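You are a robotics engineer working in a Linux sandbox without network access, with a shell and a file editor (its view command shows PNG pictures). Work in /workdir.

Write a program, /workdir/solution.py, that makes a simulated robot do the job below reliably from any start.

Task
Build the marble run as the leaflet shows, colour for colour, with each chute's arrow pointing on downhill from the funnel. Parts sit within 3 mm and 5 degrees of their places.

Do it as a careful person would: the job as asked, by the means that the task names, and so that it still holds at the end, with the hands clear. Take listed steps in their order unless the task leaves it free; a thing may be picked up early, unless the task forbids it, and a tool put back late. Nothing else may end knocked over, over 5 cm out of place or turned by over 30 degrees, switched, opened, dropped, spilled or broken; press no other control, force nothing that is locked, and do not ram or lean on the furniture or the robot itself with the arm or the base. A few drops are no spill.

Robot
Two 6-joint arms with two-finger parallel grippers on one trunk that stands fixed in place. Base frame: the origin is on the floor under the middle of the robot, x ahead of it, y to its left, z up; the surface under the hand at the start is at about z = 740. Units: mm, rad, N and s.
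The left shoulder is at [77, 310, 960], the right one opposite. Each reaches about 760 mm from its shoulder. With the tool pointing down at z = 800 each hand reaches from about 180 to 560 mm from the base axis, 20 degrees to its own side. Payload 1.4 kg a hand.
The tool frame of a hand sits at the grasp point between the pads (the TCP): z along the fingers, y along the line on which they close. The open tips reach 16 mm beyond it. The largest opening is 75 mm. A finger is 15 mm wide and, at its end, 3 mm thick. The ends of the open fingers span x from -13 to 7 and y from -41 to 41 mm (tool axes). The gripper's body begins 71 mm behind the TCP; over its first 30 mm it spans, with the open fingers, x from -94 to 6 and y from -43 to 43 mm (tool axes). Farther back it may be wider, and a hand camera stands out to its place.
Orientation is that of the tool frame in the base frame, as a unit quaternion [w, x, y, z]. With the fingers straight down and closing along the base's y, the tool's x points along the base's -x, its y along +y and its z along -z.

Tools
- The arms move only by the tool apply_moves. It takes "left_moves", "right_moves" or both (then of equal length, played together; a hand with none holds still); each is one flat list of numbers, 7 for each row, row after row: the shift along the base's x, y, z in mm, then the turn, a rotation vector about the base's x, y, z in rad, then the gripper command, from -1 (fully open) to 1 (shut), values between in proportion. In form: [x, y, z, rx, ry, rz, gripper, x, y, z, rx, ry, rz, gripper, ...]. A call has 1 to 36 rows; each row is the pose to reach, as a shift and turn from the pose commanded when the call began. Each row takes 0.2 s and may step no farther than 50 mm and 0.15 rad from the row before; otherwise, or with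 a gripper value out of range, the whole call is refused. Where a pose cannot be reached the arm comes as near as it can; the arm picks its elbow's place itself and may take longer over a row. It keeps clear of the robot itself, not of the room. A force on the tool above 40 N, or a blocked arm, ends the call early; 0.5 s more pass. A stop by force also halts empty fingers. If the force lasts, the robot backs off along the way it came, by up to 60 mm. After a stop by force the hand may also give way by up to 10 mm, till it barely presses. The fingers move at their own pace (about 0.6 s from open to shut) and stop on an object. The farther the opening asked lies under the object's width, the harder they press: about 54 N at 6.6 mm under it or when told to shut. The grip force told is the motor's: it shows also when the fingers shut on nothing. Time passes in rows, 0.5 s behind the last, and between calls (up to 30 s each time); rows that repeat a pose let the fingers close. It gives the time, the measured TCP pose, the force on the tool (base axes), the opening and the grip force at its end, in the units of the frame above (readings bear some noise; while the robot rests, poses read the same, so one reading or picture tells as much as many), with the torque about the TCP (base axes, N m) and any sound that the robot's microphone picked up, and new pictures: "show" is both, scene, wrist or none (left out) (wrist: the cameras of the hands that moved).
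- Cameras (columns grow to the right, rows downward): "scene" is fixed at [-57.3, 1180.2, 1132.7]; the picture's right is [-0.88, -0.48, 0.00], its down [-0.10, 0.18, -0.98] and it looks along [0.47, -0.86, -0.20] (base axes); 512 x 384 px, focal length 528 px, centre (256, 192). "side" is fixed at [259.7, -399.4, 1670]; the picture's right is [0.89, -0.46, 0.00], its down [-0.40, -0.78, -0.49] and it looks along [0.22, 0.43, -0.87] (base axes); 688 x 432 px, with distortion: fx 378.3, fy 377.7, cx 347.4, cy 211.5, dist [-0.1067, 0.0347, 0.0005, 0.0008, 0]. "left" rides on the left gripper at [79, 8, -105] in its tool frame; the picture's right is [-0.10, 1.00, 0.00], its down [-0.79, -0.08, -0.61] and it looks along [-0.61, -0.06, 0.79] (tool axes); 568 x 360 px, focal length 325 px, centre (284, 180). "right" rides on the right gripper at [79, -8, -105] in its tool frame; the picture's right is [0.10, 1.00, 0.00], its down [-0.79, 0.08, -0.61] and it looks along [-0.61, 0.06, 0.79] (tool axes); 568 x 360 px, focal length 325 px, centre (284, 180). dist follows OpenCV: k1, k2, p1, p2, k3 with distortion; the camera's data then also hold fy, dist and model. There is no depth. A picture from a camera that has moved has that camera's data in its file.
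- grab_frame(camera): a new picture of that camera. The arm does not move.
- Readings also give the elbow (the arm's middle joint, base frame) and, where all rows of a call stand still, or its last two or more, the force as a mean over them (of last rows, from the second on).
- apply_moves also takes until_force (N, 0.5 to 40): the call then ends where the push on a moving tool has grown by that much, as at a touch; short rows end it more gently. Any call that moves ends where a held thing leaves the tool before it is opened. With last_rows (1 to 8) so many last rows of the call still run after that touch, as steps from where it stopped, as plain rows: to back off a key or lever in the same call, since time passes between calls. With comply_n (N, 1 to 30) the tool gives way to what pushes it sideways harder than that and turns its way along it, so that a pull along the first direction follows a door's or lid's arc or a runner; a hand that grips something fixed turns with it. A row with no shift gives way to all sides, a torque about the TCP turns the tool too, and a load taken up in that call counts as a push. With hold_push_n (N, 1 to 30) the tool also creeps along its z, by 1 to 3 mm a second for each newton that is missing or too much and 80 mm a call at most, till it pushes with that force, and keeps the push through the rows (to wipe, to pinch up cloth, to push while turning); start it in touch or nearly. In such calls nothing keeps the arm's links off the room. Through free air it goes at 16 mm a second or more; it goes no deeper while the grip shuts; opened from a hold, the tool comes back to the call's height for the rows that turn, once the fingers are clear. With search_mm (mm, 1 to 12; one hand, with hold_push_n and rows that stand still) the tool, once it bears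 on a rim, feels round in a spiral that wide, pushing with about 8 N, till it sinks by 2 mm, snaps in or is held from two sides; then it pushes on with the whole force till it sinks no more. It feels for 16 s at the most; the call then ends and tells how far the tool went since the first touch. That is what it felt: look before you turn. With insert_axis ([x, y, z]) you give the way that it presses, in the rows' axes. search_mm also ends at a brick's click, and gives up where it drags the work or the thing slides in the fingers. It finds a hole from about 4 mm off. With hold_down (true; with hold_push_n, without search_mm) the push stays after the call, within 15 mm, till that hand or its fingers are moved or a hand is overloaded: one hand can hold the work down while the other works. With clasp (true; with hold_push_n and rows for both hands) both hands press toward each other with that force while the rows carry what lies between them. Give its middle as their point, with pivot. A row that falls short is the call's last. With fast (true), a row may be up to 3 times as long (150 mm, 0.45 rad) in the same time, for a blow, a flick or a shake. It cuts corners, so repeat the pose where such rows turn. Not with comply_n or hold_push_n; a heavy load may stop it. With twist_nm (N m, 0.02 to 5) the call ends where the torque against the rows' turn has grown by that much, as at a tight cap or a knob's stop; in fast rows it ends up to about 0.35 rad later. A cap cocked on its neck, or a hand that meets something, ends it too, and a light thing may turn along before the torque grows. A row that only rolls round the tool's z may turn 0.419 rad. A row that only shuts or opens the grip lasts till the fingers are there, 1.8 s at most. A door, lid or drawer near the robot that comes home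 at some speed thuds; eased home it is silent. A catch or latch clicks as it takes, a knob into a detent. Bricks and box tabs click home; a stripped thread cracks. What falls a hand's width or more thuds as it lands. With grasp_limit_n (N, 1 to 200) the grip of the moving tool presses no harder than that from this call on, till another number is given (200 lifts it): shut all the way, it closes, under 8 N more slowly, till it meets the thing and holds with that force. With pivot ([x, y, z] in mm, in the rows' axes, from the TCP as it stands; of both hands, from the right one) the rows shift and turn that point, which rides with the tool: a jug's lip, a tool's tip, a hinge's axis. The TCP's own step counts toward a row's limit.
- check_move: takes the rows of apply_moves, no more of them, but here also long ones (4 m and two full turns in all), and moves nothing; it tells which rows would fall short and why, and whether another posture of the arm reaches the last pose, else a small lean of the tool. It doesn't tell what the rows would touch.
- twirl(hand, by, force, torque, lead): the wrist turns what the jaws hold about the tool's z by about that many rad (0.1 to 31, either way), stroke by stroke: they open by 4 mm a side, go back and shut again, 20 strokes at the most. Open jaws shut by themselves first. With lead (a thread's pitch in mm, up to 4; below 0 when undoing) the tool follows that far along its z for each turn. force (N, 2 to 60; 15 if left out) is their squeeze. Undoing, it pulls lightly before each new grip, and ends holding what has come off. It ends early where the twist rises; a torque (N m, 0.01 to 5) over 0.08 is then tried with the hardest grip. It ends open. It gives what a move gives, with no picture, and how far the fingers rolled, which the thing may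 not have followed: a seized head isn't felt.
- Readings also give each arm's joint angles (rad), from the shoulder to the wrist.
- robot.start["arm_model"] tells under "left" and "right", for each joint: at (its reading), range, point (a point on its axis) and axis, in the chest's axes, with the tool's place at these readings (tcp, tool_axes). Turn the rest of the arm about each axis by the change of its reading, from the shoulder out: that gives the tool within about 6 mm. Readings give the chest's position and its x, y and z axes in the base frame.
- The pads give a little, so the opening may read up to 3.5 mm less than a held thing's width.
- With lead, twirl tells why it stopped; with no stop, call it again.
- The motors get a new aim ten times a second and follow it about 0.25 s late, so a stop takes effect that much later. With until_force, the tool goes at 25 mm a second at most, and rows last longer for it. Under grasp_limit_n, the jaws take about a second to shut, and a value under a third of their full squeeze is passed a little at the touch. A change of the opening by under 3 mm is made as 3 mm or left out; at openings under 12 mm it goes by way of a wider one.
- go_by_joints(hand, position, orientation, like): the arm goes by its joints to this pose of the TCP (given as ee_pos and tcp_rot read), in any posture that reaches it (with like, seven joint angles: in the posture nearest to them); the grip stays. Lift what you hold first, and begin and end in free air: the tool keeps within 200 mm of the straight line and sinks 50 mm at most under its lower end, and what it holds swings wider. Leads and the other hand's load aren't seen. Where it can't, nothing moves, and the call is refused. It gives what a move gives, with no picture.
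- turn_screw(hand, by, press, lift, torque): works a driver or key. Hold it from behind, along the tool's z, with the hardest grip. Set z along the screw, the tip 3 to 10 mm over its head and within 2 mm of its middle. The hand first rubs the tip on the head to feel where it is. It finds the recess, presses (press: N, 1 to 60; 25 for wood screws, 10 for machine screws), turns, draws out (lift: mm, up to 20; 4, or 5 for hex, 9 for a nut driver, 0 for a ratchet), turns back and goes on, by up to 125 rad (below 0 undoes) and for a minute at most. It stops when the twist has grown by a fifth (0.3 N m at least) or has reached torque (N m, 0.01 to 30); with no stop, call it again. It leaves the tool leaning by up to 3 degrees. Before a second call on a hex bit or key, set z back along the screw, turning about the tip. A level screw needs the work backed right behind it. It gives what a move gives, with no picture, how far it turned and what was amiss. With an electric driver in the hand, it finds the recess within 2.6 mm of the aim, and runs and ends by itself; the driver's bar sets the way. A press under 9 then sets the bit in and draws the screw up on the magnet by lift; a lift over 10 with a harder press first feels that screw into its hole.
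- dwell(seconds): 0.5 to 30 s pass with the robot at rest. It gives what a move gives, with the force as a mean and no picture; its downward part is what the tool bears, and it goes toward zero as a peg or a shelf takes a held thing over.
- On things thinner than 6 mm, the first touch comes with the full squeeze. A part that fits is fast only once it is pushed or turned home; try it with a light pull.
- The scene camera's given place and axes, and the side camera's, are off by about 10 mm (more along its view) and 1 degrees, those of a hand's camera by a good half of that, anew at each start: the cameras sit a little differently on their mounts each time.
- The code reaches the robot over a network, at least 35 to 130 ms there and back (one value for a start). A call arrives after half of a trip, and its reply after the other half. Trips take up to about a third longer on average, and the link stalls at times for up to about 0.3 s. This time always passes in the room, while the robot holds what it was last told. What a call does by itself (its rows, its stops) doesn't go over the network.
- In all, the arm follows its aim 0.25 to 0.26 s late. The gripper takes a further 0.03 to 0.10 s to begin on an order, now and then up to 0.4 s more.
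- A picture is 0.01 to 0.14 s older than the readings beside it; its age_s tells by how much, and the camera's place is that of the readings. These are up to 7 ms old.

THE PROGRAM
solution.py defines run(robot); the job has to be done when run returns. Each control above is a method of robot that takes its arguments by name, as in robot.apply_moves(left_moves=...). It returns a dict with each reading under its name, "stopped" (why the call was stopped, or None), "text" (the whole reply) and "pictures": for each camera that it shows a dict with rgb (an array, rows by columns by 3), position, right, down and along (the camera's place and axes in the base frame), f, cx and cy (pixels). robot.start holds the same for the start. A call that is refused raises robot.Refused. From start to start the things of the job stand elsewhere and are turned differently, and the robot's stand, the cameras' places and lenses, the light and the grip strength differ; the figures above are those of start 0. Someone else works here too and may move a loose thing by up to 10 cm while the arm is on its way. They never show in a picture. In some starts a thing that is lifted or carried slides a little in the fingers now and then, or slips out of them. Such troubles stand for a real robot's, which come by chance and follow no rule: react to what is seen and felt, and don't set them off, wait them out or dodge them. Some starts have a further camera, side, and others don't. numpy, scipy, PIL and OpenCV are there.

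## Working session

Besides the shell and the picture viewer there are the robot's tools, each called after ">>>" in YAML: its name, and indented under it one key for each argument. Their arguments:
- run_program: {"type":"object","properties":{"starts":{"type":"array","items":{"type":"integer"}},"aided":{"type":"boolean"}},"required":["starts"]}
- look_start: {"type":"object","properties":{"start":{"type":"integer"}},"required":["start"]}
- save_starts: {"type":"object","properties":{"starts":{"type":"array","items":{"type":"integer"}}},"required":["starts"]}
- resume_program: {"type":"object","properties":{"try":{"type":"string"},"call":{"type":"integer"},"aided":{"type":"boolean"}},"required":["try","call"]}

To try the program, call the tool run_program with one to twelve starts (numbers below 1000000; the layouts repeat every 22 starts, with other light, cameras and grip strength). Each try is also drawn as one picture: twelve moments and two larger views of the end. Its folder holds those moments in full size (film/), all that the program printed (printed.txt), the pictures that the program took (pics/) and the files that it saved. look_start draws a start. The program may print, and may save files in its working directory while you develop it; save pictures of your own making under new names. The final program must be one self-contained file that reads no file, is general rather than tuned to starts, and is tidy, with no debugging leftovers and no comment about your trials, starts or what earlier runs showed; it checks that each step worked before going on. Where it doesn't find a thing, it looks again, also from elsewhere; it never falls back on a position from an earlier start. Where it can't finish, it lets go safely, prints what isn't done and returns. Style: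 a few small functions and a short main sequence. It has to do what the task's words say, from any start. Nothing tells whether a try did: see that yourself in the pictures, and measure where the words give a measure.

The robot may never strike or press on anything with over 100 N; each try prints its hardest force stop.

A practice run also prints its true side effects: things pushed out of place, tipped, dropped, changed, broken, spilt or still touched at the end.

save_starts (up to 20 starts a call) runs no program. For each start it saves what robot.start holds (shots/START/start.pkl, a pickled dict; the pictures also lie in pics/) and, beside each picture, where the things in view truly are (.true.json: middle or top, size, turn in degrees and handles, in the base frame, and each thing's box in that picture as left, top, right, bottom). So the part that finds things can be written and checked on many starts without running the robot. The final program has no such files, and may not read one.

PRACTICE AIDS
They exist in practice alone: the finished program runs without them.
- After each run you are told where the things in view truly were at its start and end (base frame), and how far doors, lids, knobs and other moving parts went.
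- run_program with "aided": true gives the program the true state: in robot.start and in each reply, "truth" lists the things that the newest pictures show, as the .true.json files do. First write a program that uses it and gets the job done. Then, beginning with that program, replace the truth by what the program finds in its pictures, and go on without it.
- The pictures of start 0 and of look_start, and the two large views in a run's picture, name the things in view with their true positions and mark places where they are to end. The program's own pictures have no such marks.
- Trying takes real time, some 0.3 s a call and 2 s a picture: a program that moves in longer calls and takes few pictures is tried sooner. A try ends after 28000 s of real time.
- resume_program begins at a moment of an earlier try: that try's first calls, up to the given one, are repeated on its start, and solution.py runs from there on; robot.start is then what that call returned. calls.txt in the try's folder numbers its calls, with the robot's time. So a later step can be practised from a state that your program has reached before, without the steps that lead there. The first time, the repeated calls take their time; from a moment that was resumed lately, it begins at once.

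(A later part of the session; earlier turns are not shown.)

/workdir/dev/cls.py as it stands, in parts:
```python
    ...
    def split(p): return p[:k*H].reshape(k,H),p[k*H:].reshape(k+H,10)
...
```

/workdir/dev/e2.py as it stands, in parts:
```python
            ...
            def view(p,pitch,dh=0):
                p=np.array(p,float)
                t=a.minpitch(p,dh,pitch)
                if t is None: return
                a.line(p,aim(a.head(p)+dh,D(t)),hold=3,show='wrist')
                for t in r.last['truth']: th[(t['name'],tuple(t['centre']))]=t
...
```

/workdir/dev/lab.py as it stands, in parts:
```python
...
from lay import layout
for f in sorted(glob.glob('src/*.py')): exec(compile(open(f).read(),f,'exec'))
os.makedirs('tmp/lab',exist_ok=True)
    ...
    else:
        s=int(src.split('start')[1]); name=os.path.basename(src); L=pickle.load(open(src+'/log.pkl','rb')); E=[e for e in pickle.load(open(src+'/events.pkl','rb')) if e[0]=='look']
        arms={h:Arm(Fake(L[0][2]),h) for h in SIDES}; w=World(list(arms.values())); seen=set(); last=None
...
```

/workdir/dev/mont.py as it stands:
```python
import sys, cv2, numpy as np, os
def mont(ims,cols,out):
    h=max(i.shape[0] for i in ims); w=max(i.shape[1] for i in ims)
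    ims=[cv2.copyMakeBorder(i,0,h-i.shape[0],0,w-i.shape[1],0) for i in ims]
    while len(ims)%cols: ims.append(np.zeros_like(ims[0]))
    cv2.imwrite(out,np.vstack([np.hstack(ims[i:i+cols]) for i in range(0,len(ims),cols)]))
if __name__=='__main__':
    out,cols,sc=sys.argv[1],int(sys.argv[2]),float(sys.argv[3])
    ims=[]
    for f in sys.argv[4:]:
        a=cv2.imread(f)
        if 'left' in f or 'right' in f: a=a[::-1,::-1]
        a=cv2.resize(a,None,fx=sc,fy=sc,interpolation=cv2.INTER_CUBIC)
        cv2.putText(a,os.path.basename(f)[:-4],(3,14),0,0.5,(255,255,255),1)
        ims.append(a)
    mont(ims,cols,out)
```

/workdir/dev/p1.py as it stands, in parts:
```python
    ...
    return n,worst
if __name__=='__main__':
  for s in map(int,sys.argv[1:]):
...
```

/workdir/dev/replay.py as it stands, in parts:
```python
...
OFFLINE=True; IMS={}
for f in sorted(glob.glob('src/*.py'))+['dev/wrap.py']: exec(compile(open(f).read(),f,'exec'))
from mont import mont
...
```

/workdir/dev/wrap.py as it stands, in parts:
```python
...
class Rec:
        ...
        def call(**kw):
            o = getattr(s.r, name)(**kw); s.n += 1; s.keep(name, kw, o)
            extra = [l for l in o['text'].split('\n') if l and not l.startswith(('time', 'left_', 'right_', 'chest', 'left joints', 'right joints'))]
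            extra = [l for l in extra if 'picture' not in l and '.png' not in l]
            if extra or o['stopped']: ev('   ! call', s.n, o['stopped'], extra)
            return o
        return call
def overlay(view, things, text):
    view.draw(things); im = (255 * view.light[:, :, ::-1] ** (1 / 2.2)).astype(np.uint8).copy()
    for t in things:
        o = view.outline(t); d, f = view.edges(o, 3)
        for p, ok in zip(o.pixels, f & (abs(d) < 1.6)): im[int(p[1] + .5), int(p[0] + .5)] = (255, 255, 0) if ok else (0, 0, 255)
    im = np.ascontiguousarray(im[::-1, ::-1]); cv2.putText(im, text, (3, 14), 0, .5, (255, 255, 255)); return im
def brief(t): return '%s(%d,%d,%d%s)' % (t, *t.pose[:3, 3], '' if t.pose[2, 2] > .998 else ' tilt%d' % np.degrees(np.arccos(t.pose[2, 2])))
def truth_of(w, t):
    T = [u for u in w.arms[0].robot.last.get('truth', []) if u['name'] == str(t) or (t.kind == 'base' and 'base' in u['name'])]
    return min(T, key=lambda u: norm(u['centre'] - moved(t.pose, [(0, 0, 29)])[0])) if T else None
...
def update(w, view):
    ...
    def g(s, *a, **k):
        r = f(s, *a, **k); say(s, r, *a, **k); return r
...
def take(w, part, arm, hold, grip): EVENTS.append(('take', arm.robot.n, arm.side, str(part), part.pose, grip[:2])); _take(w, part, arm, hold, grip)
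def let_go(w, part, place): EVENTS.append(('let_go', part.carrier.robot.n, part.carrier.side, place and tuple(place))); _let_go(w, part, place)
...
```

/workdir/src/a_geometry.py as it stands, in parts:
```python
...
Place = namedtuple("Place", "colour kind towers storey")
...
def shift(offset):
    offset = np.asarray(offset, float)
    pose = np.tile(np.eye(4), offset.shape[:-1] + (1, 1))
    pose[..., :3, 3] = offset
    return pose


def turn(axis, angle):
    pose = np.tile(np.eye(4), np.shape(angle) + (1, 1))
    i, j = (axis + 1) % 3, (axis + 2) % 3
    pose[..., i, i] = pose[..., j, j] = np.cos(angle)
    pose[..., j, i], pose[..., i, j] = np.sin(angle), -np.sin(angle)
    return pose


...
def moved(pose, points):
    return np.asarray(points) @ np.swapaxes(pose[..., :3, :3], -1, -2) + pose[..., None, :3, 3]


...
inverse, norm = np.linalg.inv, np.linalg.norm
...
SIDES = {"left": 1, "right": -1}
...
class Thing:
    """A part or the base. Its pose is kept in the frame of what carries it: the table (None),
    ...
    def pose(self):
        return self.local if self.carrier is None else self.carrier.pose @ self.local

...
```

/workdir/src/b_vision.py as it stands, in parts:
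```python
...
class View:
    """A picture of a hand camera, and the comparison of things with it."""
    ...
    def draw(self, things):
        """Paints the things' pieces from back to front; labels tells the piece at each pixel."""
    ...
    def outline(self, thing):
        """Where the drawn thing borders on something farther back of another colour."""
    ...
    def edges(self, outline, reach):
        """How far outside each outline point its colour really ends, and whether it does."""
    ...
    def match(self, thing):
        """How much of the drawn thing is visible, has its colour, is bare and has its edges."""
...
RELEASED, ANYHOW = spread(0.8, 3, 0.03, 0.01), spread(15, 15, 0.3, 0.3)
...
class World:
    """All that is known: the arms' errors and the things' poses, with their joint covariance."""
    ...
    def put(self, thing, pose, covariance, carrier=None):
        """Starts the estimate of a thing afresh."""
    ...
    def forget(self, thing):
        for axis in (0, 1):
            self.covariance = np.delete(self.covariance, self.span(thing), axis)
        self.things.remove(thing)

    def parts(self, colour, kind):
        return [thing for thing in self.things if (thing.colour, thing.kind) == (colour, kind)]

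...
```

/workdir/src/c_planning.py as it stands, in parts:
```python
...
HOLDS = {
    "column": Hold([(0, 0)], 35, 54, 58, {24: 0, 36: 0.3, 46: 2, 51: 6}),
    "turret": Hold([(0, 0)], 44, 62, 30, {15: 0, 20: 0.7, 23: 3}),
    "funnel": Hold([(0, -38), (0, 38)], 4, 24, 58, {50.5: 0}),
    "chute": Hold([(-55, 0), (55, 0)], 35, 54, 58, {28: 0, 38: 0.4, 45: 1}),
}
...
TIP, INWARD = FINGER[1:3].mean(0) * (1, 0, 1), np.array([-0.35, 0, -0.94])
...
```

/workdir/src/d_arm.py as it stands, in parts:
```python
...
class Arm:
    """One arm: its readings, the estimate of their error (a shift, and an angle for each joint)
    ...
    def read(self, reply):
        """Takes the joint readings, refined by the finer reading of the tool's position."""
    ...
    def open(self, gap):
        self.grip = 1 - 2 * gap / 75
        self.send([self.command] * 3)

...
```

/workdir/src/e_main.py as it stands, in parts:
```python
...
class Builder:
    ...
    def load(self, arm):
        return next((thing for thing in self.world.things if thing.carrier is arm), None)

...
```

View /workdir/runs/020_start0/film.png

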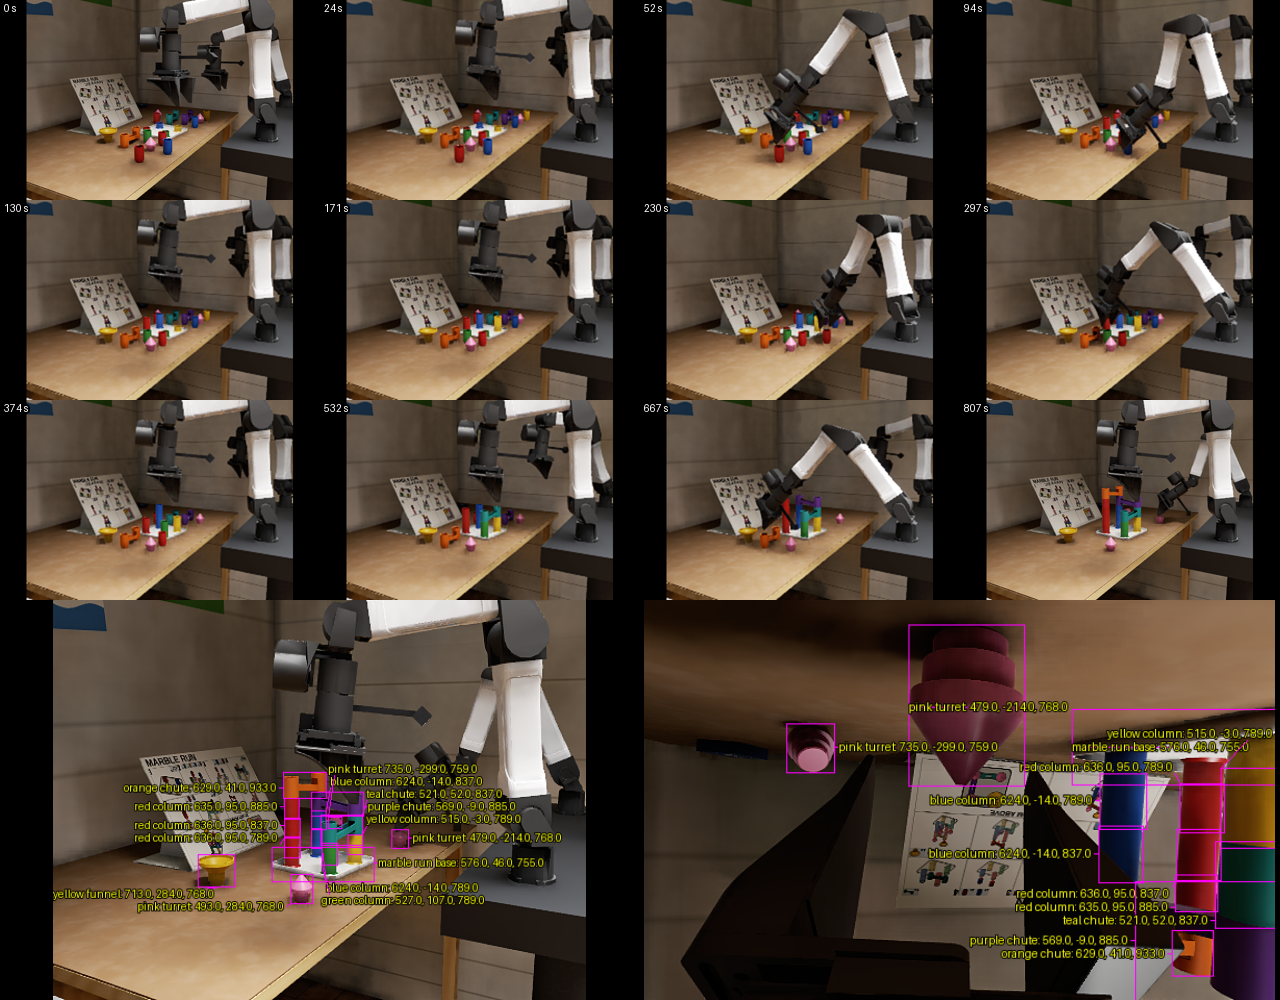

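```bash
cd /workdir; grep -v '^    move' runs/020_start1/ev.txt | cut -c1-260 | head -90; R=runs/020_start0; python dev/mont.py tmp/m.png 3 0.9 $R/v009.jpg $R/v010.jpg $R/v026.jpg $R/v030.jpg $R/v043.jpg $R/v069.jpg $R/v132.jpg $R/v133.jpg $R/v138.jpg
```

```text
  look 1 (call 6) l 1.2s corr [ 2.9  3.9 -3. ] 2.4deg +white base(606,32,740) +blue column(418,-108,740) +pink turret(448,-247,739) +purple chute(525,-231,739) +teal chute(622,-200,740) +yellow funnel(738,228,739) +yellow column(477,-344,740)
  look 2 (call 8) l 0.5s corr [ 2.8 -5.2 -0.5] 0.8deg +blue column(472,277,740) +green column(524,208,739) +pink turret(728,-212,739) +red column(426,92,739) +red column(492,350,739) +red column(734,-134,739) ~yellow funnel(738,228,739)>yellow funnel(734,232,7
  look 3 (call 12) r 0.4s corr [  4.8 -18.7  -6. ] 7.1deg +orange chute(615,289,739) +pink turret(547,273,740) ~white base(605,35,740)>white base(606,39,740) ~pink turret(450,-247,739)>pink turret(454,-244,739) ~purple chute(527,-230,739)>purple chute(532,-226
  look 4 (call 14) r 0.1s corr [-2.6  4.   2.4] 0.7deg
errors [13.  -2.7 -3.4 -0.  -0.1 -0.   2.2 -0.8  0.7] [19.7  0.5 -4.  -0.3 -0.2 -0.   5.5 -1.3 -3.6] 15
PLAN t37 call 14 red column(427,93,739) left cost 10 pitch 45 z 38 to [679.1  66.8 760.5] (('red',), 0) margins 0.63 0.40
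  look 5 (call 18) l 0.2s corr [-0.6  4.2  0.1] 0.5deg
  look 6 (call 20) l 0.1s corr [-0.5 -0.2 -0.2] 0.1deg ?white base a5788 v0.45 f0.75 s0.50
  look 7 (call 22) l 0.2s corr [-0.9 -0.5 -0.2] 0.0deg ?white base a6303 v0.46 f0.76 s0.51
   homed 1.2 [ 0.1  0.5 -1.1]
  look 8 (call 25) l 0.2s corr [-0.5  0.3 -0.3] 0.1deg ?white base a8263 v0.56 f0.82 s0.58 held s0.95 chg 0.4mm 0.2deg viserr [-0.5 -0.1 -0.7]
   picked gap 34.5
  look 9 (call 28) l 0.2s corr [-3.7 -4.1  0.4] 0.3deg held s0.76 chg 0.2mm 0.2deg viserr [-0.1 -0.2  0.1]
TROUBLE there is no room for the hand at the red column
PLAN t70 call 28 red column(671,66,771) left cost 8 pitch 45 z 39 to [480.  90. 740.] None margins 0.42 0.86
  look 10 (call 31) l 0.2s corr [ 2.8  2.7 -0.6] 0.5deg ?white base a15620 v0.59 f0.85 s0.52 held s0.98 chg 0.4mm 0.3deg viserr [ 0.2 -0.1 -1.6]
  look 11 (call 33) l 0.2s corr [1.2 0.1 0.9] 0.1deg ?white base a12050 v0.51 f0.76 s0.49 held s0.92 chg 0.6mm 0.5deg viserr [-0.3  0.3 -1.1]
  look 12 (call 35) l 0.1s corr [-0.3  0.2  0.1] 0.1deg ?white base a11607 v0.49 f0.75 s0.46
   CARRIED red column(480,89,740) staged 
PLAN t88 call 36 red column(480,89,740) left cost 10 pitch 45 z 38 to [677.4  68.3 760.5] (('red',), 0) margins 0.85 0.42
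  look 13 (call 39) l 0.2s corr [ 0.3 -0.4  0.2] 0.2deg
  look 14 (call 41) l 0.1s corr [-0.9 -2.  -0.3] 0.2deg ?white base a10053 v0.48 f0.70 s0.40
  look 15 (call 43) l 0.2s corr [ 0.3  1.  -0.5] 0.2deg ?white base a10054 v0.47 f0.69 s0.40
   homed 0.3 [-0.1 -0.3  0.1]
  look 16 (call 46) l 0.2s corr [-0.1  0.3 -0.6] 0.1deg ?white base a13226 v0.59 f0.77 s0.52 held s0.92 chg 0.7mm 0.5deg viserr [-1.2 -0.2 -1.1]
   picked gap 34.8
  look 17 (call 48) l 0.1s corr [-2.7 -2.1 -0.5] 0.3deg held s0.94 chg 0.2mm 0.2deg viserr [ 0.2  0.3 -1. ]
  look 18 (call 50) l 0.1s corr [-0.4 -0.2  0. ] 0.1deg held s0.90 chg 0.2mm 0.1deg viserr [ 0.6 -0.2 -0.6]
  look 19 (call 52) l 0.2s corr [ 0.2  0.6 -0.9] 0.1deg held s0.85 chg 0.3mm 0.4deg viserr [ 0.  -0.2 -0.9]
   homed 0.5 [ 0.4 -0.1 -0.2 -0.   0.   0. ]
  look 20 (call 55) l 0.1s corr [ 1.  -0.5  1.1] 0.1deg held s0.86 chg 0.1mm 0.2deg viserr [ 0.7  1.3 -0.4]
  look 21 (call 57) l 0.1s corr [ 0.4 -0.1 -0. ] 0.1deg ~red column(677,68,760)>red column(677,68,759)
   CARRIED red column(677,68,759) seated [-0.5 -0.3 -0.6]
PLAN t122 call 58 blue column(421,-107,739) right cost 9 pitch 38 z 39 to [632.6 -32.4 760.6] (('blue',), 0) margins 0.68 0.43
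  look 22 (call 62) r 0.4s corr [-1.  -7.1 -2.5] 0.5deg -blue column(421,-107,739)
TROUBLE the blue column is not where it was
  look 23 (call 66) r 0.2s corr [-0.9  4.5  1.6] 0.2deg
  look 24 (call 68) r 0.2s corr [ 1.7 -0.3 -1.2] 0.4deg
  look 25 (call 70) r 0.2s corr [-1.6  1.3  0.3] 0.4deg
  look 26 (call 72) r 0.3s corr [ 2.9 -0.7  2.2] 0.5deg +blue column(429,-169,740)
PLAN t161 call 72 blue column(429,-169,740) right cost 9 pitch 38 z 39 to [632.8 -32.2 760.6] (('blue',), 0) margins 0.60 0.43
  look 27 (call 75) r 0.2s corr [-1.1 -4.6 -2.5] 0.2deg ?white base a9690 v0.73 f0.73 s0.56
  look 28 (call 77) r 0.2s corr [ 0.4 -0.5 -0.2] 0.1deg ?white base a4818 v0.42 f0.64 s0.47 ?pink turret a12444 v1.00 f0.66 s0.52
   homed 1.4 [ 1.3 -0.3 -0.3]
  look 29 (call 80) r 0.2s corr [-0.2 -0.2 -1.1] 0.0deg ?white base a6652 v0.58 f0.69 s0.47 ?pink turret a11628 v1.00 f0.66 s0.54 held s0.67 chg 0.5mm 0.3deg viserr [-1.6 -0.6 -0.9]
   picked gap 34.5
  look 30 (call 82) r 0.2s corr [-3.7 -4.1 -1.9] 0.4deg held s0.70 chg 3.9mm 0.4deg viserr [-0.4  0.2 -4. ]
  look 31 (call 84) r 0.2s corr [-0.1  0.2  0.2] 0.1deg held s0.62 chg 0.0mm 0.0deg viserr [-1.1  0.9 -4. ]
   homed 0.8 [-0.6 -0.4  0.3 -0.2 -0.1  0. ]
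  look 32 (call 87) r 0.1s corr [-0.4  0.6  0.7] 0.1deg held s0.93 chg 0.3mm 0.5deg viserr [-0.3  0.8 -4.1]
  look 33 (call 89) r 0.1s corr [ 0.1  0.5 -0.4] 0.1deg ~blue column(632,-32,760)>blue column(632,-32,760)
   CARRIED blue column(632,-32,760) seated [0.3 0.  0.1]
PLAN t195 call 90 yellow column(490,-338,740) right cost 9 pitch 31 z 51 to [532.3  12.2 760.9] (('yellow',), 0) margins 0.92 0.80
  look 34 (call 93) r 0.2s corr [4.  5.3 3.5] 0.6deg
  look 35 (call 95) r 0.2s corr [-1.3 -0.5  0.7] 0.3deg ?pink turret a8776 v0.54 f0.67 s0.41 ?yellow column a11450 v1.00 f0.94 s0.50
  look 36 (call 97) r 0.3s corr [-0.2 -0.3 -0.4] 0.1deg +yellow column(489,-338,740) -yellow column(488,-339,740) ?pink turret a8583 v0.50 f0.68 s0.44 ?yellow column a11617 v1.00 f0.94 s0.46
TROUBLE the yellow column is not where it was
PLAN t211 call 98 yellow column(489,-338,740) right cost 9 pitch 31 z 51 to [532.2  12.1 760.9] (('yellow',), 0) margins 0.91 0.81
  look 37 (call 101) r 0.1s corr [ 0.9 -2.1 -0.1] 0.2deg
  look 38 (call 103) r 0.2s corr [-1.2 -0.2  0.7] 0.2deg ?pink turret a8376 v0.50 f0.69 s0.49 ?yellow column a11743 v1.00 f0.94 s0.54
   homed 1.6 [ 0.  -0.3 -1.6]
  look 39 (call 106) r 0.2s corr [-0.8 -0.3 -1.6] 0.2deg ?pink turret a8897 v0.58 f0.75 s0.52 held s0.74 chg 1.6mm 11.5deg viserr [ 3.  -5.2  0.1]
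   picked gap 34.8
  look 40 (call 109) r 0.2s corr [-3.1 -2.1 -3.7] 0.6deg held s0.85 chg 0.2mm 3.1deg
  look 41 (call 111) r 0.2s corr [-4.3  0.3 -1.6] 0.2deg ?pink turret a378 v0.25 f0.43 s0.50 held s0.92 chg 0.2mm 0.3deg
  look 42 (call 116) r 0.2s corr [ 0.5 -0.6 -0.8] 0.2deg held s0.88 chg 0.2mm 0.4deg
  look 43 (call 119) r 0.2s corr [-0.8 -0.5  0.2] 0.1deg ?pink turret a466 v0.29 f0.50 s0.58 held s0.95 chg 0.1mm 0.1deg viserr [ 0.5 -0.8 -2.6]
   homed 0.9 [ 0.6  0.5 -0.4  0.1 -0.1  0. ]
  look 44 (call 122) r 0.2s corr [-0.6 -0.5  1.3] 0.1deg held s0.83 chg 0.2mm 0.2deg
   ! call 123 stopped in row 7 (right hand): the force on the tool passed its limit at 40 N (the readings are from after the stop); the commanded pose is now the measured one ['stops so far: 1, the hardest at 40 N', 'stopped in row 7 (right hand): the force on
   ! call 124 None ['stops so far: 1, the hardest at 40 N']
TROUBLE stopped in row 7 (right hand): the force on the tool passed its limit at 40 N (the readings are from after the stop); the commanded pose is now the measured one
PLAN t250 call 124 yellow column(531,12,772) right cost 8 pitch 21 z 53 to [480. -60. 740.] None margins 0.00 1.01
   ! call 125 stopped in row 3 (right hand): the force on the tool passed its limit at 40 N (the readings are from after the stop); the commanded pose is now the measured one ['stops so far: 2, the hardest at 40 N', 'stopped in row 3 (right hand): the force on
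   ! call 126 None ['stops so far: 2, the hardest at 40 N']
TROUBLE stopped in row 3 (right hand): the force on the tool passed its limit at 40 N (the readings are from after the stop); the commanded pose is now the measured one
PLAN t252 call 126 yellow column(526,8,774) right cost 8 pitch 21 z 53 to [480. -60. 740.] None margins 0.00 1.01
   ! call 127 None ['stops so far: 2, the hardest at 40 N']
   ! call 128 None ['stops so far: 2, the hardest at 40 N']
   ! call 129 None ['stops so far: 2, the hardest at 40 N']
  look 45 (call 129) r 0.2s corr [7.4 6.9 3.1] 0.3deg -pink turret(544,272,739) held s0.65 chg 0.6mm 0.7deg
   ! call 130 None ['stops so far: 2, the hardest at 40 N']
   ! call 131 None ['stops so far: 2, the hardest at 40 N']
  look 46 (call 131) r 0.2s corr [ 0.2 -0.2  0.4] 0.1deg held s0.75 chg 0.3mm 0.4deg
   ! call 132 None ['stops so far: 2, the hardest at 40 N']
   ! call 133 None ['stops so far: 2, the hardest at 40 N']
  look 47 (call 133) r 0.2s corr [ 0.9  0.  -0.1] 0.1deg
   ! call 134 None ['stops so far: 2, the hardest at 40 N']
   CARRIED yellow column(480,-59,739) staged 
   ! call 135 None ['stops so far: 2, the hardest at 40 N']
```

View /workdir/tmp/m.png

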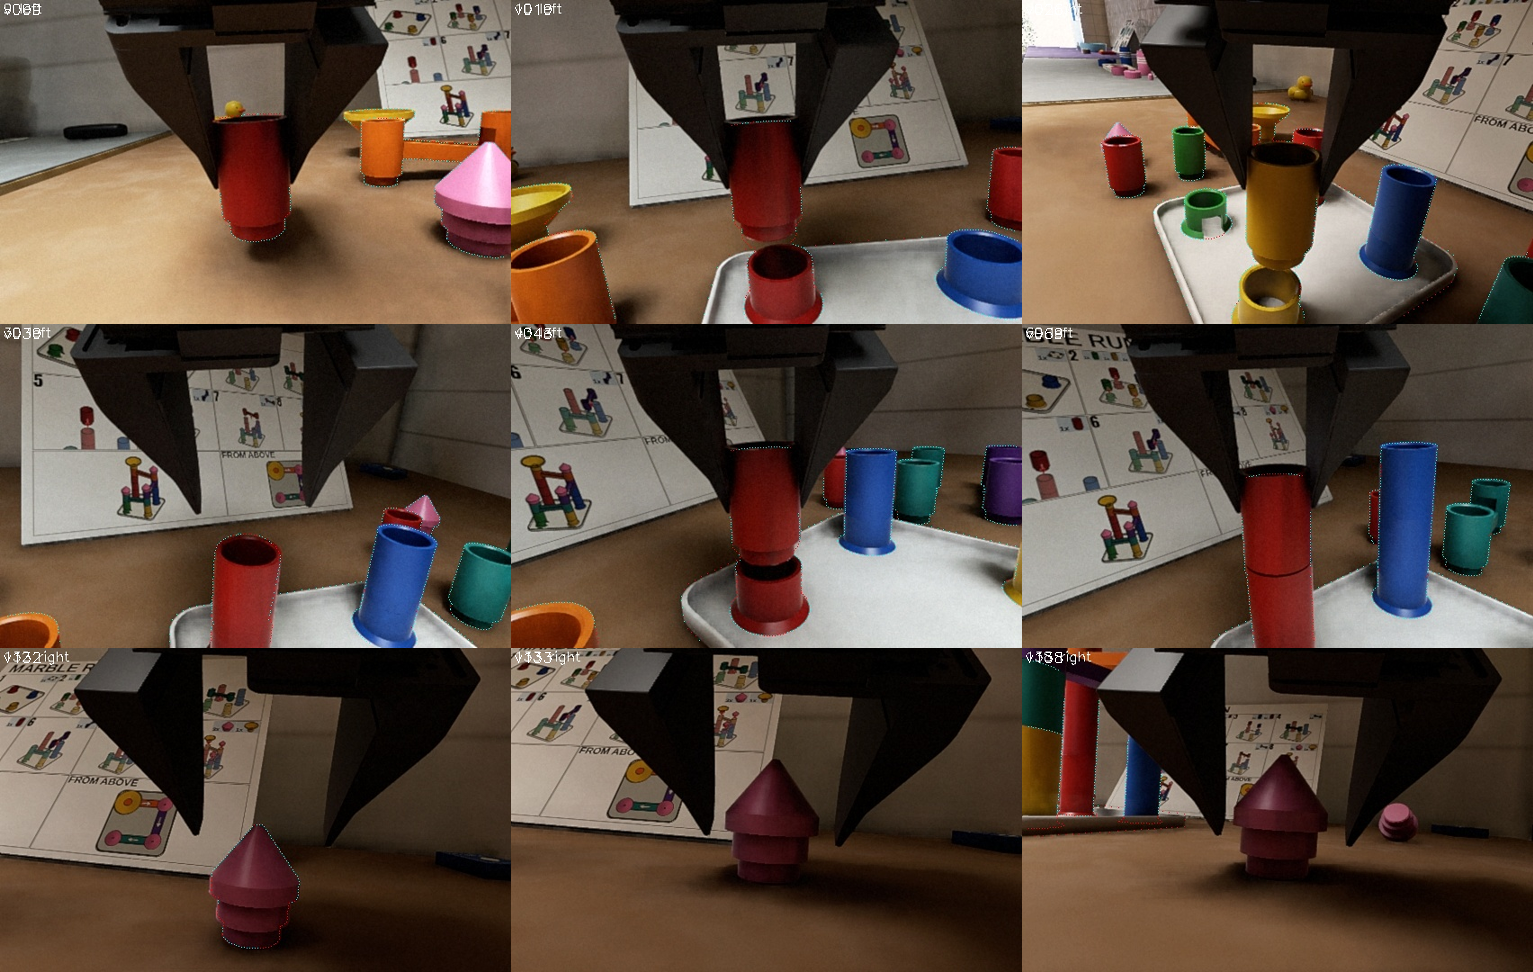

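```bash
cd /workdir; cat > dev/tt.py <<'EOF'
"""tt.py run name c0 c1: true poses of the things with that name, call by call."""
import sys,pickle,numpy as np
np.set_printoptions(precision=0,suppress=True,linewidth=200)
L=pickle.load(open(sys.argv[1]+'/log.pkl','rb'))
for c in range(int(sys.argv[3]),min(len(L),int(sys.argv[4]))):
    n,k,o=L[c]; s='left' if 'left_moves' in k else 'right'
    print(c,s[0],len(k.get(s+'_moves',[]))//7,np.array(o[s+'_ee_pos']),'gap %.0f'%o[s+'_finger_gap'],'F',np.array(o[s+'_wrist_force']),[(np.array(t['centre']),t['tilt']) for t in o.get('truth',[]) if t['name']==sys.argv[2]] if o.get('pictures') else '')
EOF
python dev/tt.py runs/020_start0 "pink turret" 380 395 | sed 's/array//g'; R=runs/020_start0; python dev/mont.py tmp/m.png 3 0.8 $R/v134.jpg $R/v135.jpg $R/v136.jpg; awk '/look 134/,/look 136/' $R/ev.txt | cut -c1-150
```

```text
380 r 3 [ 734. -205.  803.] gap 62 F [-6. -1.  2.] 
381 r 1 [ 734. -205.  803.] gap 62 F [-6. -2.  2.] [(([ 478., -214.,  768.]), 0), (([493., 284., 768.]), 0), (([ 740., -203.,  768.]), 0)]
382 r 6 [ 739. -203.  772.] gap 62 F [-10.  -2.   3.] 
383 r 1 [ 739. -203.  772.] gap 62 F [-9. -2.  3.] [(([ 478., -214.,  768.]), 0), (([493., 284., 768.]), 0), (([ 740., -203.,  768.]), 0)]
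384 r 9 [ 737. -204.  829.] gap 62 F [-2.  0. -3.] 
385 r 19 [ 453. -170. 1005.] gap 62 F [10.  1.  3.] 
386 r 3 [ 452. -171. 1007.] gap 0 F [ 3.  0. -0.] 
387 r 1 [ 452. -171. 1007.] gap 0 F [2. 1. 0.] [(([ 478., -214.,  768.]), 0), (([493., 284., 768.]), 0), (([ 740., -203.,  768.]), 0)]
388 r 21 [ 737. -201.  806.] gap 0 F [-14.  -1.   4.] 
389 r 3 [ 737. -201.  804.] gap 62 F [2. 1. 2.] 
390 r 1 [ 737. -201.  804.] gap 62 F [0. 1. 2.] [(([ 478., -214.,  768.]), 0), (([493., 284., 768.]), 0), (([ 735., -299.,  759.]), 128)]
391 r 4 [ 737. -201.  832.] gap 62 F [-0.  1. -3.] 
392 r 19 [ 453. -168. 1008.] gap 62 F [8. 2. 2.] 
393 r 3 [ 452. -168. 1007.] gap 0 F [6. 2. 2.] 
394 r 1 [ 452. -168. 1007.] gap 0 F [5. 0. 2.] [(([ 478., -214.,  768.]), 0), (([493., 284., 768.]), 0), (([ 735., -299.,  759.]), 128)]
  look 134 (call 387) r 0.2s corr [ 1.8 -0.7  1.5] 0.4deg +pink turret(747,-204,739)
PLAN t735 call 387 pink turret(747,-204,739) right cost 11 pitch 52 z 28 to [630.3 -16.7 952.3] (('blue',), 4) margins 0.30 0.50
    move 21 rows [ 281.6  -27.7 -207.9] err [0.9 0.3 3.8] bend 0.52
  look 135 (call 390) r 0.3s corr [0. 0. 0.] 0.0deg -pink turret(747,-204,739)
TROUBLE the pink turret is not where it was
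    move 4 rows [ 0.   0.  25.4] err [0.5 0.3 2.9] bend 0.51
    move 19 rows [-281.2   29.5  178. ] err [-1.1  0.3  1.1] bend 0.91
  look 136 (call 394) r 0.4s corr [-0.   0.1  0.3] 0.1deg +pink turret(730,-290,773 tilt129)
```

View /workdir/tmp/m.png

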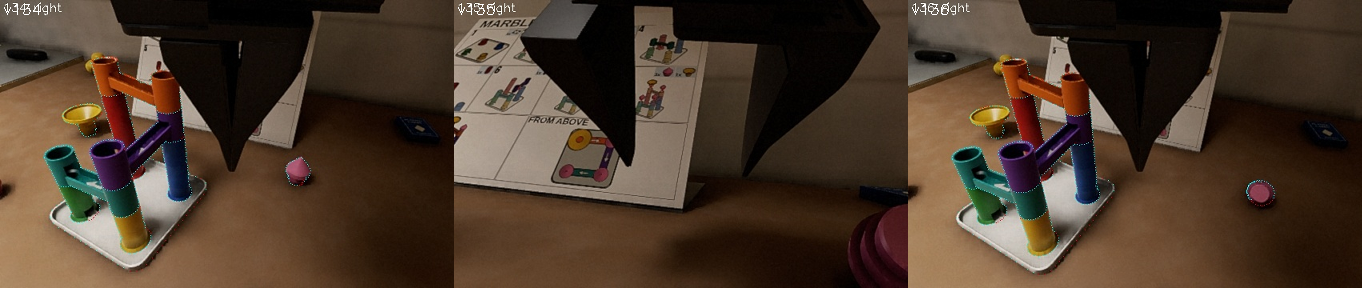

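```bash
cd /workdir; cat dev/px.py dev/cls3.py dev/cls4.py; ls tmp/lab | wc -l; du -sh runs tmp; df -h /workdir | tail -1; ls runs
```

```text
"""Pixels for training: rgb, class, start, picture, table median, local table colour."""
import sys,glob,pickle,cv2,numpy as np; sys.path.insert(0,'dev')
rng=np.random.default_rng(0); rows=[]; n=0
def pics():
    for f in sorted(glob.glob('tmp/lab/*.pkl')):
        D=pickle.load(open(f,'rb'))
        for d in D[::len(D)//40+1]: yield d['s'],d['side'],cv2.imdecode(d['png'],1),cv2.imdecode(d['col'],0)
    from vis0 import Cam,Thing,render,COL
    for d in pickle.load(open('tmp/labelled.pkl','rb'))[80:]:
        cam=Cam.__new__(Cam); cam.__dict__=d['cam']; things=[Thing(*t) for t in d['things']]
        items,lab=render(cam,things); col=np.array([COL.index(it[2]) for it in items]+[9])[lab].astype(np.uint8)
        v,u=np.mgrid[:360,:568]; ray=np.dstack([(u-cam.c[0])/cam.f,(v-cam.c[1])/cam.f,np.ones_like(u)])@cam.R.T
        X=cam.p+ray*((740-cam.p[2])/np.minimum(ray[...,2:],-1e-3)); tab=(X[...,0]>385)&(X[...,0]<765)&(abs(X[...,1])<480)
        col[(col==9)&~tab]=10; col[d['block']>0]=11; yield d['s'],d['h'],cam.rgb,col
META=[]
for s,h,rgb,col in pics():
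    img=cv2.GaussianBlur(rgb.astype(np.float32),(0,0),.7); tab=cv2.erode(np.uint8(col==9),np.ones((5,5),np.uint8))>0
    if tab.sum()<1500: continue
    med=np.median(img[tab],0); small=cv2.resize(np.dstack([img*tab[...,None],tab]).astype(np.float32),(71,45),interpolation=cv2.INTER_AREA)
    b=cv2.GaussianBlur(small,(0,0),5)+.003*np.r_[med,1]; loc=cv2.resize(b[...,:3]/b[...,3:],(568,360))
    for c in range(12):
        m=cv2.erode(np.uint8(col==c),np.ones((5,5) if c!=11 else (13,13),np.uint8))>0
        if c in(9,10): near=cv2.dilate(np.uint8(col<9),np.ones((21,21),np.uint8))>0; m&=near|(rng.random(m.shape)<(.15 if c==9 else .03))
        i=np.argwhere(m); i=tuple(i[rng.permutation(len(i))[:300 if c!=9 else 1000]].T); k=len(i[0])
        if k: rows.append(np.c_[img[i],np.full(k,c),np.full(k,s*2+(h=='right')),np.full(k,n),np.tile(med,(k,1)),loc[i]])
    n+=1
D=np.vstack(rows).astype(np.float32); np.save('tmp/px2.npy',D); print(D.shape,n)
from cls2 import *
import re
best=min((trainm('plain',list(map(int,sys.argv[1])),y>=0,100000,700,6e-6,seed) for seed in range(2)),key=lambda r:r[2]); W,own,f=best
W=np.round(W-W[:,-1:],1); m=np.arange(len(y))%3==0; report('final %.3f'%f,predm('plain',W,own,D[m]),m)
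names=['red','orange','yellow','green','teal','blue','purple','pink','pale','table']
txt='COLOURS = {\n'+''.join('    "%s": [%s],\n'%(n,(',\n'+' '*(9+len(n))).join('(%s)'%', '.join('%g'%(v+0) for v in r) for r in W.T[own==c])) for c,n in enumerate(names))+'}\n'
s=open('src/b_vision.py').read(); a=s.index('COLOURS = {'); b=s.index('}\n',a)+2; open('src/b_vision.py','w').write(s[:a]+txt+s[b:]); print(txt)
from cls2 import *
W=np.vstack(list(COLOURS.values())).T; own=np.repeat(np.arange(10),[len(r) for r in COLOURS.values()]); pr=predm('plain',W,own,D).argmax(1)
for c in range(10):
    k=y==c; n=np.bincount(pic[k]); g=np.bincount(pic[k],pr[k]==c)[n>60]/n[n>60]; print(list(COLOURS)[c],np.quantile(g,(.5,.05,.01,0)),np.bincount(pr[k],minlength=10)/k.sum())
49
1.2G	runs
681M	tmp
/dev/vda        252G  3.6G   78G   5% /
003_start0
004_start0
004_start1
005_start0
005_start1
005_start14
005_start17
005_start26
005_start3
006_start1
006_start12
006_start20
007_start0
008_start0
009_start0
010_start0
011_start0
012_start1
013_start1
013_start12
013_start3
014_start0
015_start0
015_start1
015_start3
016_start0
016_start3
017_start3
018_start3
019_start0
019_start10
019_start20
019_start24
019_start39
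019_start5
020_start0
020_start1
```

```bash
cd /workdir; cat > dev/vr.py <<'EOF'
"""vr.py [-v] runs...: open-loop replay of the logged pictures through the present vision; tells what is at odds with the truth."""
import sys,glob,pickle,os; sys.path.insert(0,'dev')
OFFLINE=True; IMS={}
for f in sorted(glob.glob('src/*.py')): exec(compile(open(f).read(),f,'exec'))
np.set_printoptions(precision=1,suppress=True,linewidth=220)
exec(''.join(l for l in open('dev/wrap.py').read().split('def overlay')[1].split('def truth_of')[0].join(['def overlay',''])))
class Fake:
    def __init__(s,st): s.start=st
def centre(t): return moved(t.pose,[(0,0,{'base':15,'turret':28,'funnel':28}.get(t.kind,29))])[0]
def replay(src,stop=1e9,keep=(),say=print):
    L=pickle.load(open(src+'/log.pkl','rb')); E=pickle.load(open(src+'/events.pkl','rb'))
    arms={h:Arm(Fake(L[0][2]),h) for h in SIDES}; w=World(list(arms.values())); B=None; S=dict(held=[],loose=[],bad=0,looks=0,sup=[]); v=None; known={}
    for e in E:
        c,a=e[1],arms[e[2]]; o=L[c][2]; a.read(o); load=next((t for t in w.things if t.carrier is a),None)
        if e[0]=='take':
            if load: w.forget(load)
            col,kind=e[3].split(); P=[t for t in w.parts(col,kind) if norm(t.pose[:3,3]-e[4][:3,3])<30]
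            if not P: say(w.pictures,'TAKE of unknown',e[3]); t=Thing(col,kind,e[4]); w.put(t,e[4],ANYHOW); P=[t]
            t=min(P,key=lambda t:norm(t.pose[:3,3]-e[4][:3,3])); g=moved(inverse(t.pose)@a.pose,[TIP+8*INWARD])[0]
            line=moved(inverse(t.pose)@e[4],[(*e[5],0)])[0]; w.take(t,a,HOLDS[kind],(*line[:2],g[2])); continue
        if e[0]=='let_go':
            if load: w.let_go(load,e[3] and Place(*e[3]))
            continue
        if e[0]=='forget':
            if load: w.forget(load)
            continue
        a.mount=e[3]
        for t in w.things: t.plugged=e[4] and (t is load or t.plugged)
        before={t:(t.pose.copy(),brief(t),t.place,centre(t)) for t in w.things}; v=View(a,cv2.imdecode(o['pictures'][a.side]['rgb'],1)); w.update(v); S['looks']+=1; n=w.pictures
        if n in keep: IMS[n]=overlay(v,w.things,'')
        T=o.get('truth'); 
        if T and w.base is not None:
            b=[u for u in T if 'base' in u['name']]
            if b: B=shift((*b[0]['centre'][:2],740))@turn(Z,np.radians(b[0]['yaw']))
            M=B@inverse(w.base.pose); v.draw(w.things)
            def true(t,p): 
                U=[(norm(u['centre']-moved(M,[p])[0]),u) for u in T if u['name']==str(t)]; return min(U,key=lambda x:x[0],default=(999,None))
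            notes=[]
            for t in w.things:
                if t is w.base: continue
                d,u=true(t,centre(t)); tilt=np.degrees(np.arccos(min(1,t.pose[2,2]))); m=v.match(t)
                if t not in before and (d>22 or abs(u['tilt']-tilt)>12): notes.append('FALSE +%s d%.0f'%(brief(t),d))
                elif t in before and before[t][2] and not t.place and u and u['tilt']<2: notes.append('UNSEATED '+brief(t))
                elif t.carrier is a and u:
                    err=moved(M,[centre(t)])[0]-u['centre']; S['held'].append(np.r_[err,tilt-u['tilt']]); S['sup'].append(m.support)
                    if abs(err[2])>2.5 or abs(tilt-u['tilt'])>3: notes.append('held %s err %s tilt %.0f/%d'%(t,err,tilt,u['tilt']))
                elif t.carrier is None and t.seen==n and u:
                    if u['tilt']<2 and (tilt>3.5 or abs(centre(t)[2]-u['centre'][2])>2.8): notes.append('askew '+brief(t))
                    if t.kind=='chute' and abs((np.degrees(np.arctan2(*(M@t.pose)[[1,0],0]))-u['yaw']+180)%360-180)>20: notes.append('ARROW %s %.0f'%(t,t.arrow))
                if t.carrier is None and u and u['tilt']<2 and t.seen==n and u['centre'][2]>780 and d<4: notes.append('not adopted '+brief(t))
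            for t,bf in before.items():
                if t not in w.things and true(t,bf[3])[0]<14: notes.append('FALSE -'+bf[1])
                elif t not in w.things and say is not print: pass
            if notes: S['bad']+=1; say(n,a.side[0],*notes)
        if n>=stop: break
    return w,v,S
if __name__=='__main__':
    for src in sys.argv[1:]:
        print('==',src); w,v,S=replay(src); H=np.array(S['held']+[np.zeros(4)])
        print('looks',S['looks'],'bad',S['bad'],'held mean',H.mean(0),'sd',H.std(0),'support',np.quantile(S['sup']+[1],(.02,.1,.5))*100,'things',len(w.things),'seated',sum(t.place is not None for t in w.things))
EOF
export OPENBLAS_NUM_THREADS=1; (python dev/vr.py runs/020_start0 > tmp/a.txt 2>&1 &  python dev/vr.py runs/020_start1 > tmp/b.txt 2>&1; python dev/lab.py runs/020_start0 runs/020_start1; wait); cut -c1-150 tmp/a.txt tmp/b.txt
```

```text
020_start0 62 11; 020_start1 34 3; == runs/020_start0
10 l held red column err [-0.7 -0.1 -3.8] tilt 1/1
11 l held red column err [-0.6 -0.3 -3.6] tilt 1/1
12 l held red column err [-1.5 -0.3 -4. ] tilt 1/1
13 l held red column err [-0.8 -0.2 -3.1] tilt 1/2
26 r UNSEATED red column(637,91,758 tilt6)
27 r askew red column(636,88,759 tilt7) not adopted red column(636,88,759 tilt7)
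28 r askew red column(634,86,760 tilt7) not adopted red column(634,86,760 tilt7)
29 r askew red column(633,85,760 tilt8)
30 l askew red column(648,88,759 tilt11) not adopted red column(648,88,759 tilt11)
31 l askew red column(648,87,757 tilt9)
32 l askew red column(648,87,757 tilt8)
33 l held red column err [ 3.2 -1.4 -2.7] tilt 8/0
34 l held red column err [ 1.5  3.2 -3.7] tilt 1/10
35 l held red column err [ 2.8 -2.9 -3.6] tilt 1/9
36 l held red column err [ 3.5 -2.2 -3.5] tilt 1/9
37 l FALSE -red column(419,121,740)
43 l held red column err [ 0.3 -0.8 -4.6] tilt 1/1
44 l held red column err [ 1.5 -0.4 -4. ] tilt 1/1
61 r UNSEATED yellow column(512,-6,761 tilt11)
69 l held red column err [ 0.4 -0.3 -5.1] tilt 3/2
70 l askew red column(642,92,802)
71 l askew red column(642,91,802)
72 l askew red column(641,91,801)
82 r held teal chute err [ 0.9 -4.2 -3. ] tilt 2/1
93 r FALSE -orange chute(620,248,739)
94 r UNSEATED yellow column(523,0,759 tilt7)
95 r askew yellow column(521,-5,764 tilt5)
96 r askew yellow column(521,-5,765 tilt3)
97 r askew yellow column(521,-6,764 tilt3)
98 r askew yellow column(521,-6,764)
99 l askew yellow column(520,-6,764)
133 r FALSE -pink turret(748,-205,739)
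134 r askew yellow column(520,-7,764)
136 r askew yellow column(520,-7,764)
137 r askew yellow column(519,-7,764)
138 r askew yellow column(519,-7,764) FALSE -pink turret(486,-219,739) FALSE -pink turret(723,-297,773 tilt119)
139 r askew yellow column(519,-6,764)
140 r askew yellow column(519,-6,764)
141 r askew yellow column(519,-7,764)
142 r askew yellow column(519,-7,764)
143 r askew yellow column(519,-7,764) FALSE -pink turret(730,-290,774 tilt132)
looks 143 bad 41 held mean [ 0.3 -0.7 -1.  -0.2] sd [1.8 1.1 1.4 2. ] support [55.1 62.9 80.4] things 14 seated 9
== runs/020_start1
30 r held blue column err [ 0.3  0.3 -4. ] tilt 1/3
31 r held blue column err [ 1.2  0.6 -3.9] tilt 0/1
32 r held blue column err [ 0.8 -0.1 -4.2] tilt 1/2
35 r FALSE -yellow column(488,-338,740)
39 r held yellow column err [-6.  -0.4 -0.3] tilt 10/0
40 r held yellow column err [-0.9 -0.2 -1.4] tilt 1/11
41 r held yellow column err [-0.7 -0.4 -1.7] tilt 2/12
42 r held yellow column err [ 0.1  0.5 -2.1] tilt 1/11
43 r held yellow column err [-0.9 -0.2 -2.6] tilt 1/9
44 r held yellow column err [-0.4  0.2 -1.9] tilt 0/10
45 r held yellow column err [-1.1 -1.3 -1.2] tilt 0/10 FALSE -pink turret(545,272,739)
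46 r held yellow column err [-1.4 -0.7 -1.6] tilt 0/10
51 r FALSE -pink turret(545,274,740)
55 r FALSE -pink turret(546,274,739)
looks 55 bad 14 held mean [-0.4  0.  -1.5 -2.8] sd [1.4 0.7 1.2 5.3] support [62.7 66.9 86.8] things 14 seated 2
```

```bash
cd /workdir; cat > dev/z1.py <<'EOF'
import sys; sys.path.insert(0,'dev')
from vr import *
from mont import mont
def zoom(view,things,box,sc=3):
    view.draw(things); x0,y0,x1,y1=box; im=(255*view.light[::-1,::-1,::-1]**(1/2.2*.7)).astype(np.uint8)
    im=cv2.resize(im[y0:y1,x0:x1],None,fx=sc,fy=sc,interpolation=cv2.INTER_CUBIC)
    for t in things:
        o=view.outline(t); d,f=view.edges(o,5)
        for p,n,dd,ok in zip(o.pixels,o.normals,d,f):
            P=lambda p:tuple(int(v) for v in (np.array([567-p[0]-x0,359-p[1]-y0])+.5)*sc)
            cv2.circle(im,P(p),1,(255,255,0) if ok else (0,0,255),-1)
            if ok: cv2.circle(im,P(p+dd*n),1,(0,255,0),-1)
    return im
PAL=np.array([(0,0,255),(0,128,255),(0,255,255),(0,200,0),(160,160,0),(255,60,0),(160,0,130),(200,150,255),(230,230,230),(40,60,80),(0,0,0)],np.float32)
def classes(view,box,sc=3):
    x0,y0,x1,y1=box; im=np.einsum('kij,kc->ijc',view.shades,PAL[:len(view.shades)])[::-1,::-1].astype(np.uint8)
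    return cv2.resize(im[y0:y1,x0:x1],None,fx=sc,fy=sc,interpolation=cv2.INTER_NEAREST)
if __name__=='__main__':
    A=[];Bq=[]
    for spec in sys.argv[1:]:
        r,n,*box=spec.split(':'); box=tuple(map(int,box)) or (205,105,365,300)
        w,v,S=replay('runs/'+r,int(n),say=lambda *a:0); sc=max(1,480//(box[2]-box[0])); A.append(zoom(v,w.things,box,sc)); Bq.append(classes(v,box,sc))
    h=max(a.shape[0] for a in A); pad=lambda a:np.pad(a,((0,h-a.shape[0]),(0,0),(0,0)))
    cv2.imwrite('tmp/m.png',np.vstack([np.hstack([pad(a) for a in A]),np.hstack([pad(a) for a in Bq])]))
EOF
export OPENBLAS_NUM_THREADS=1; python dev/z1.py 020_start0:10 020_start1:30 020_start1:35
```

```text
(no output)
```

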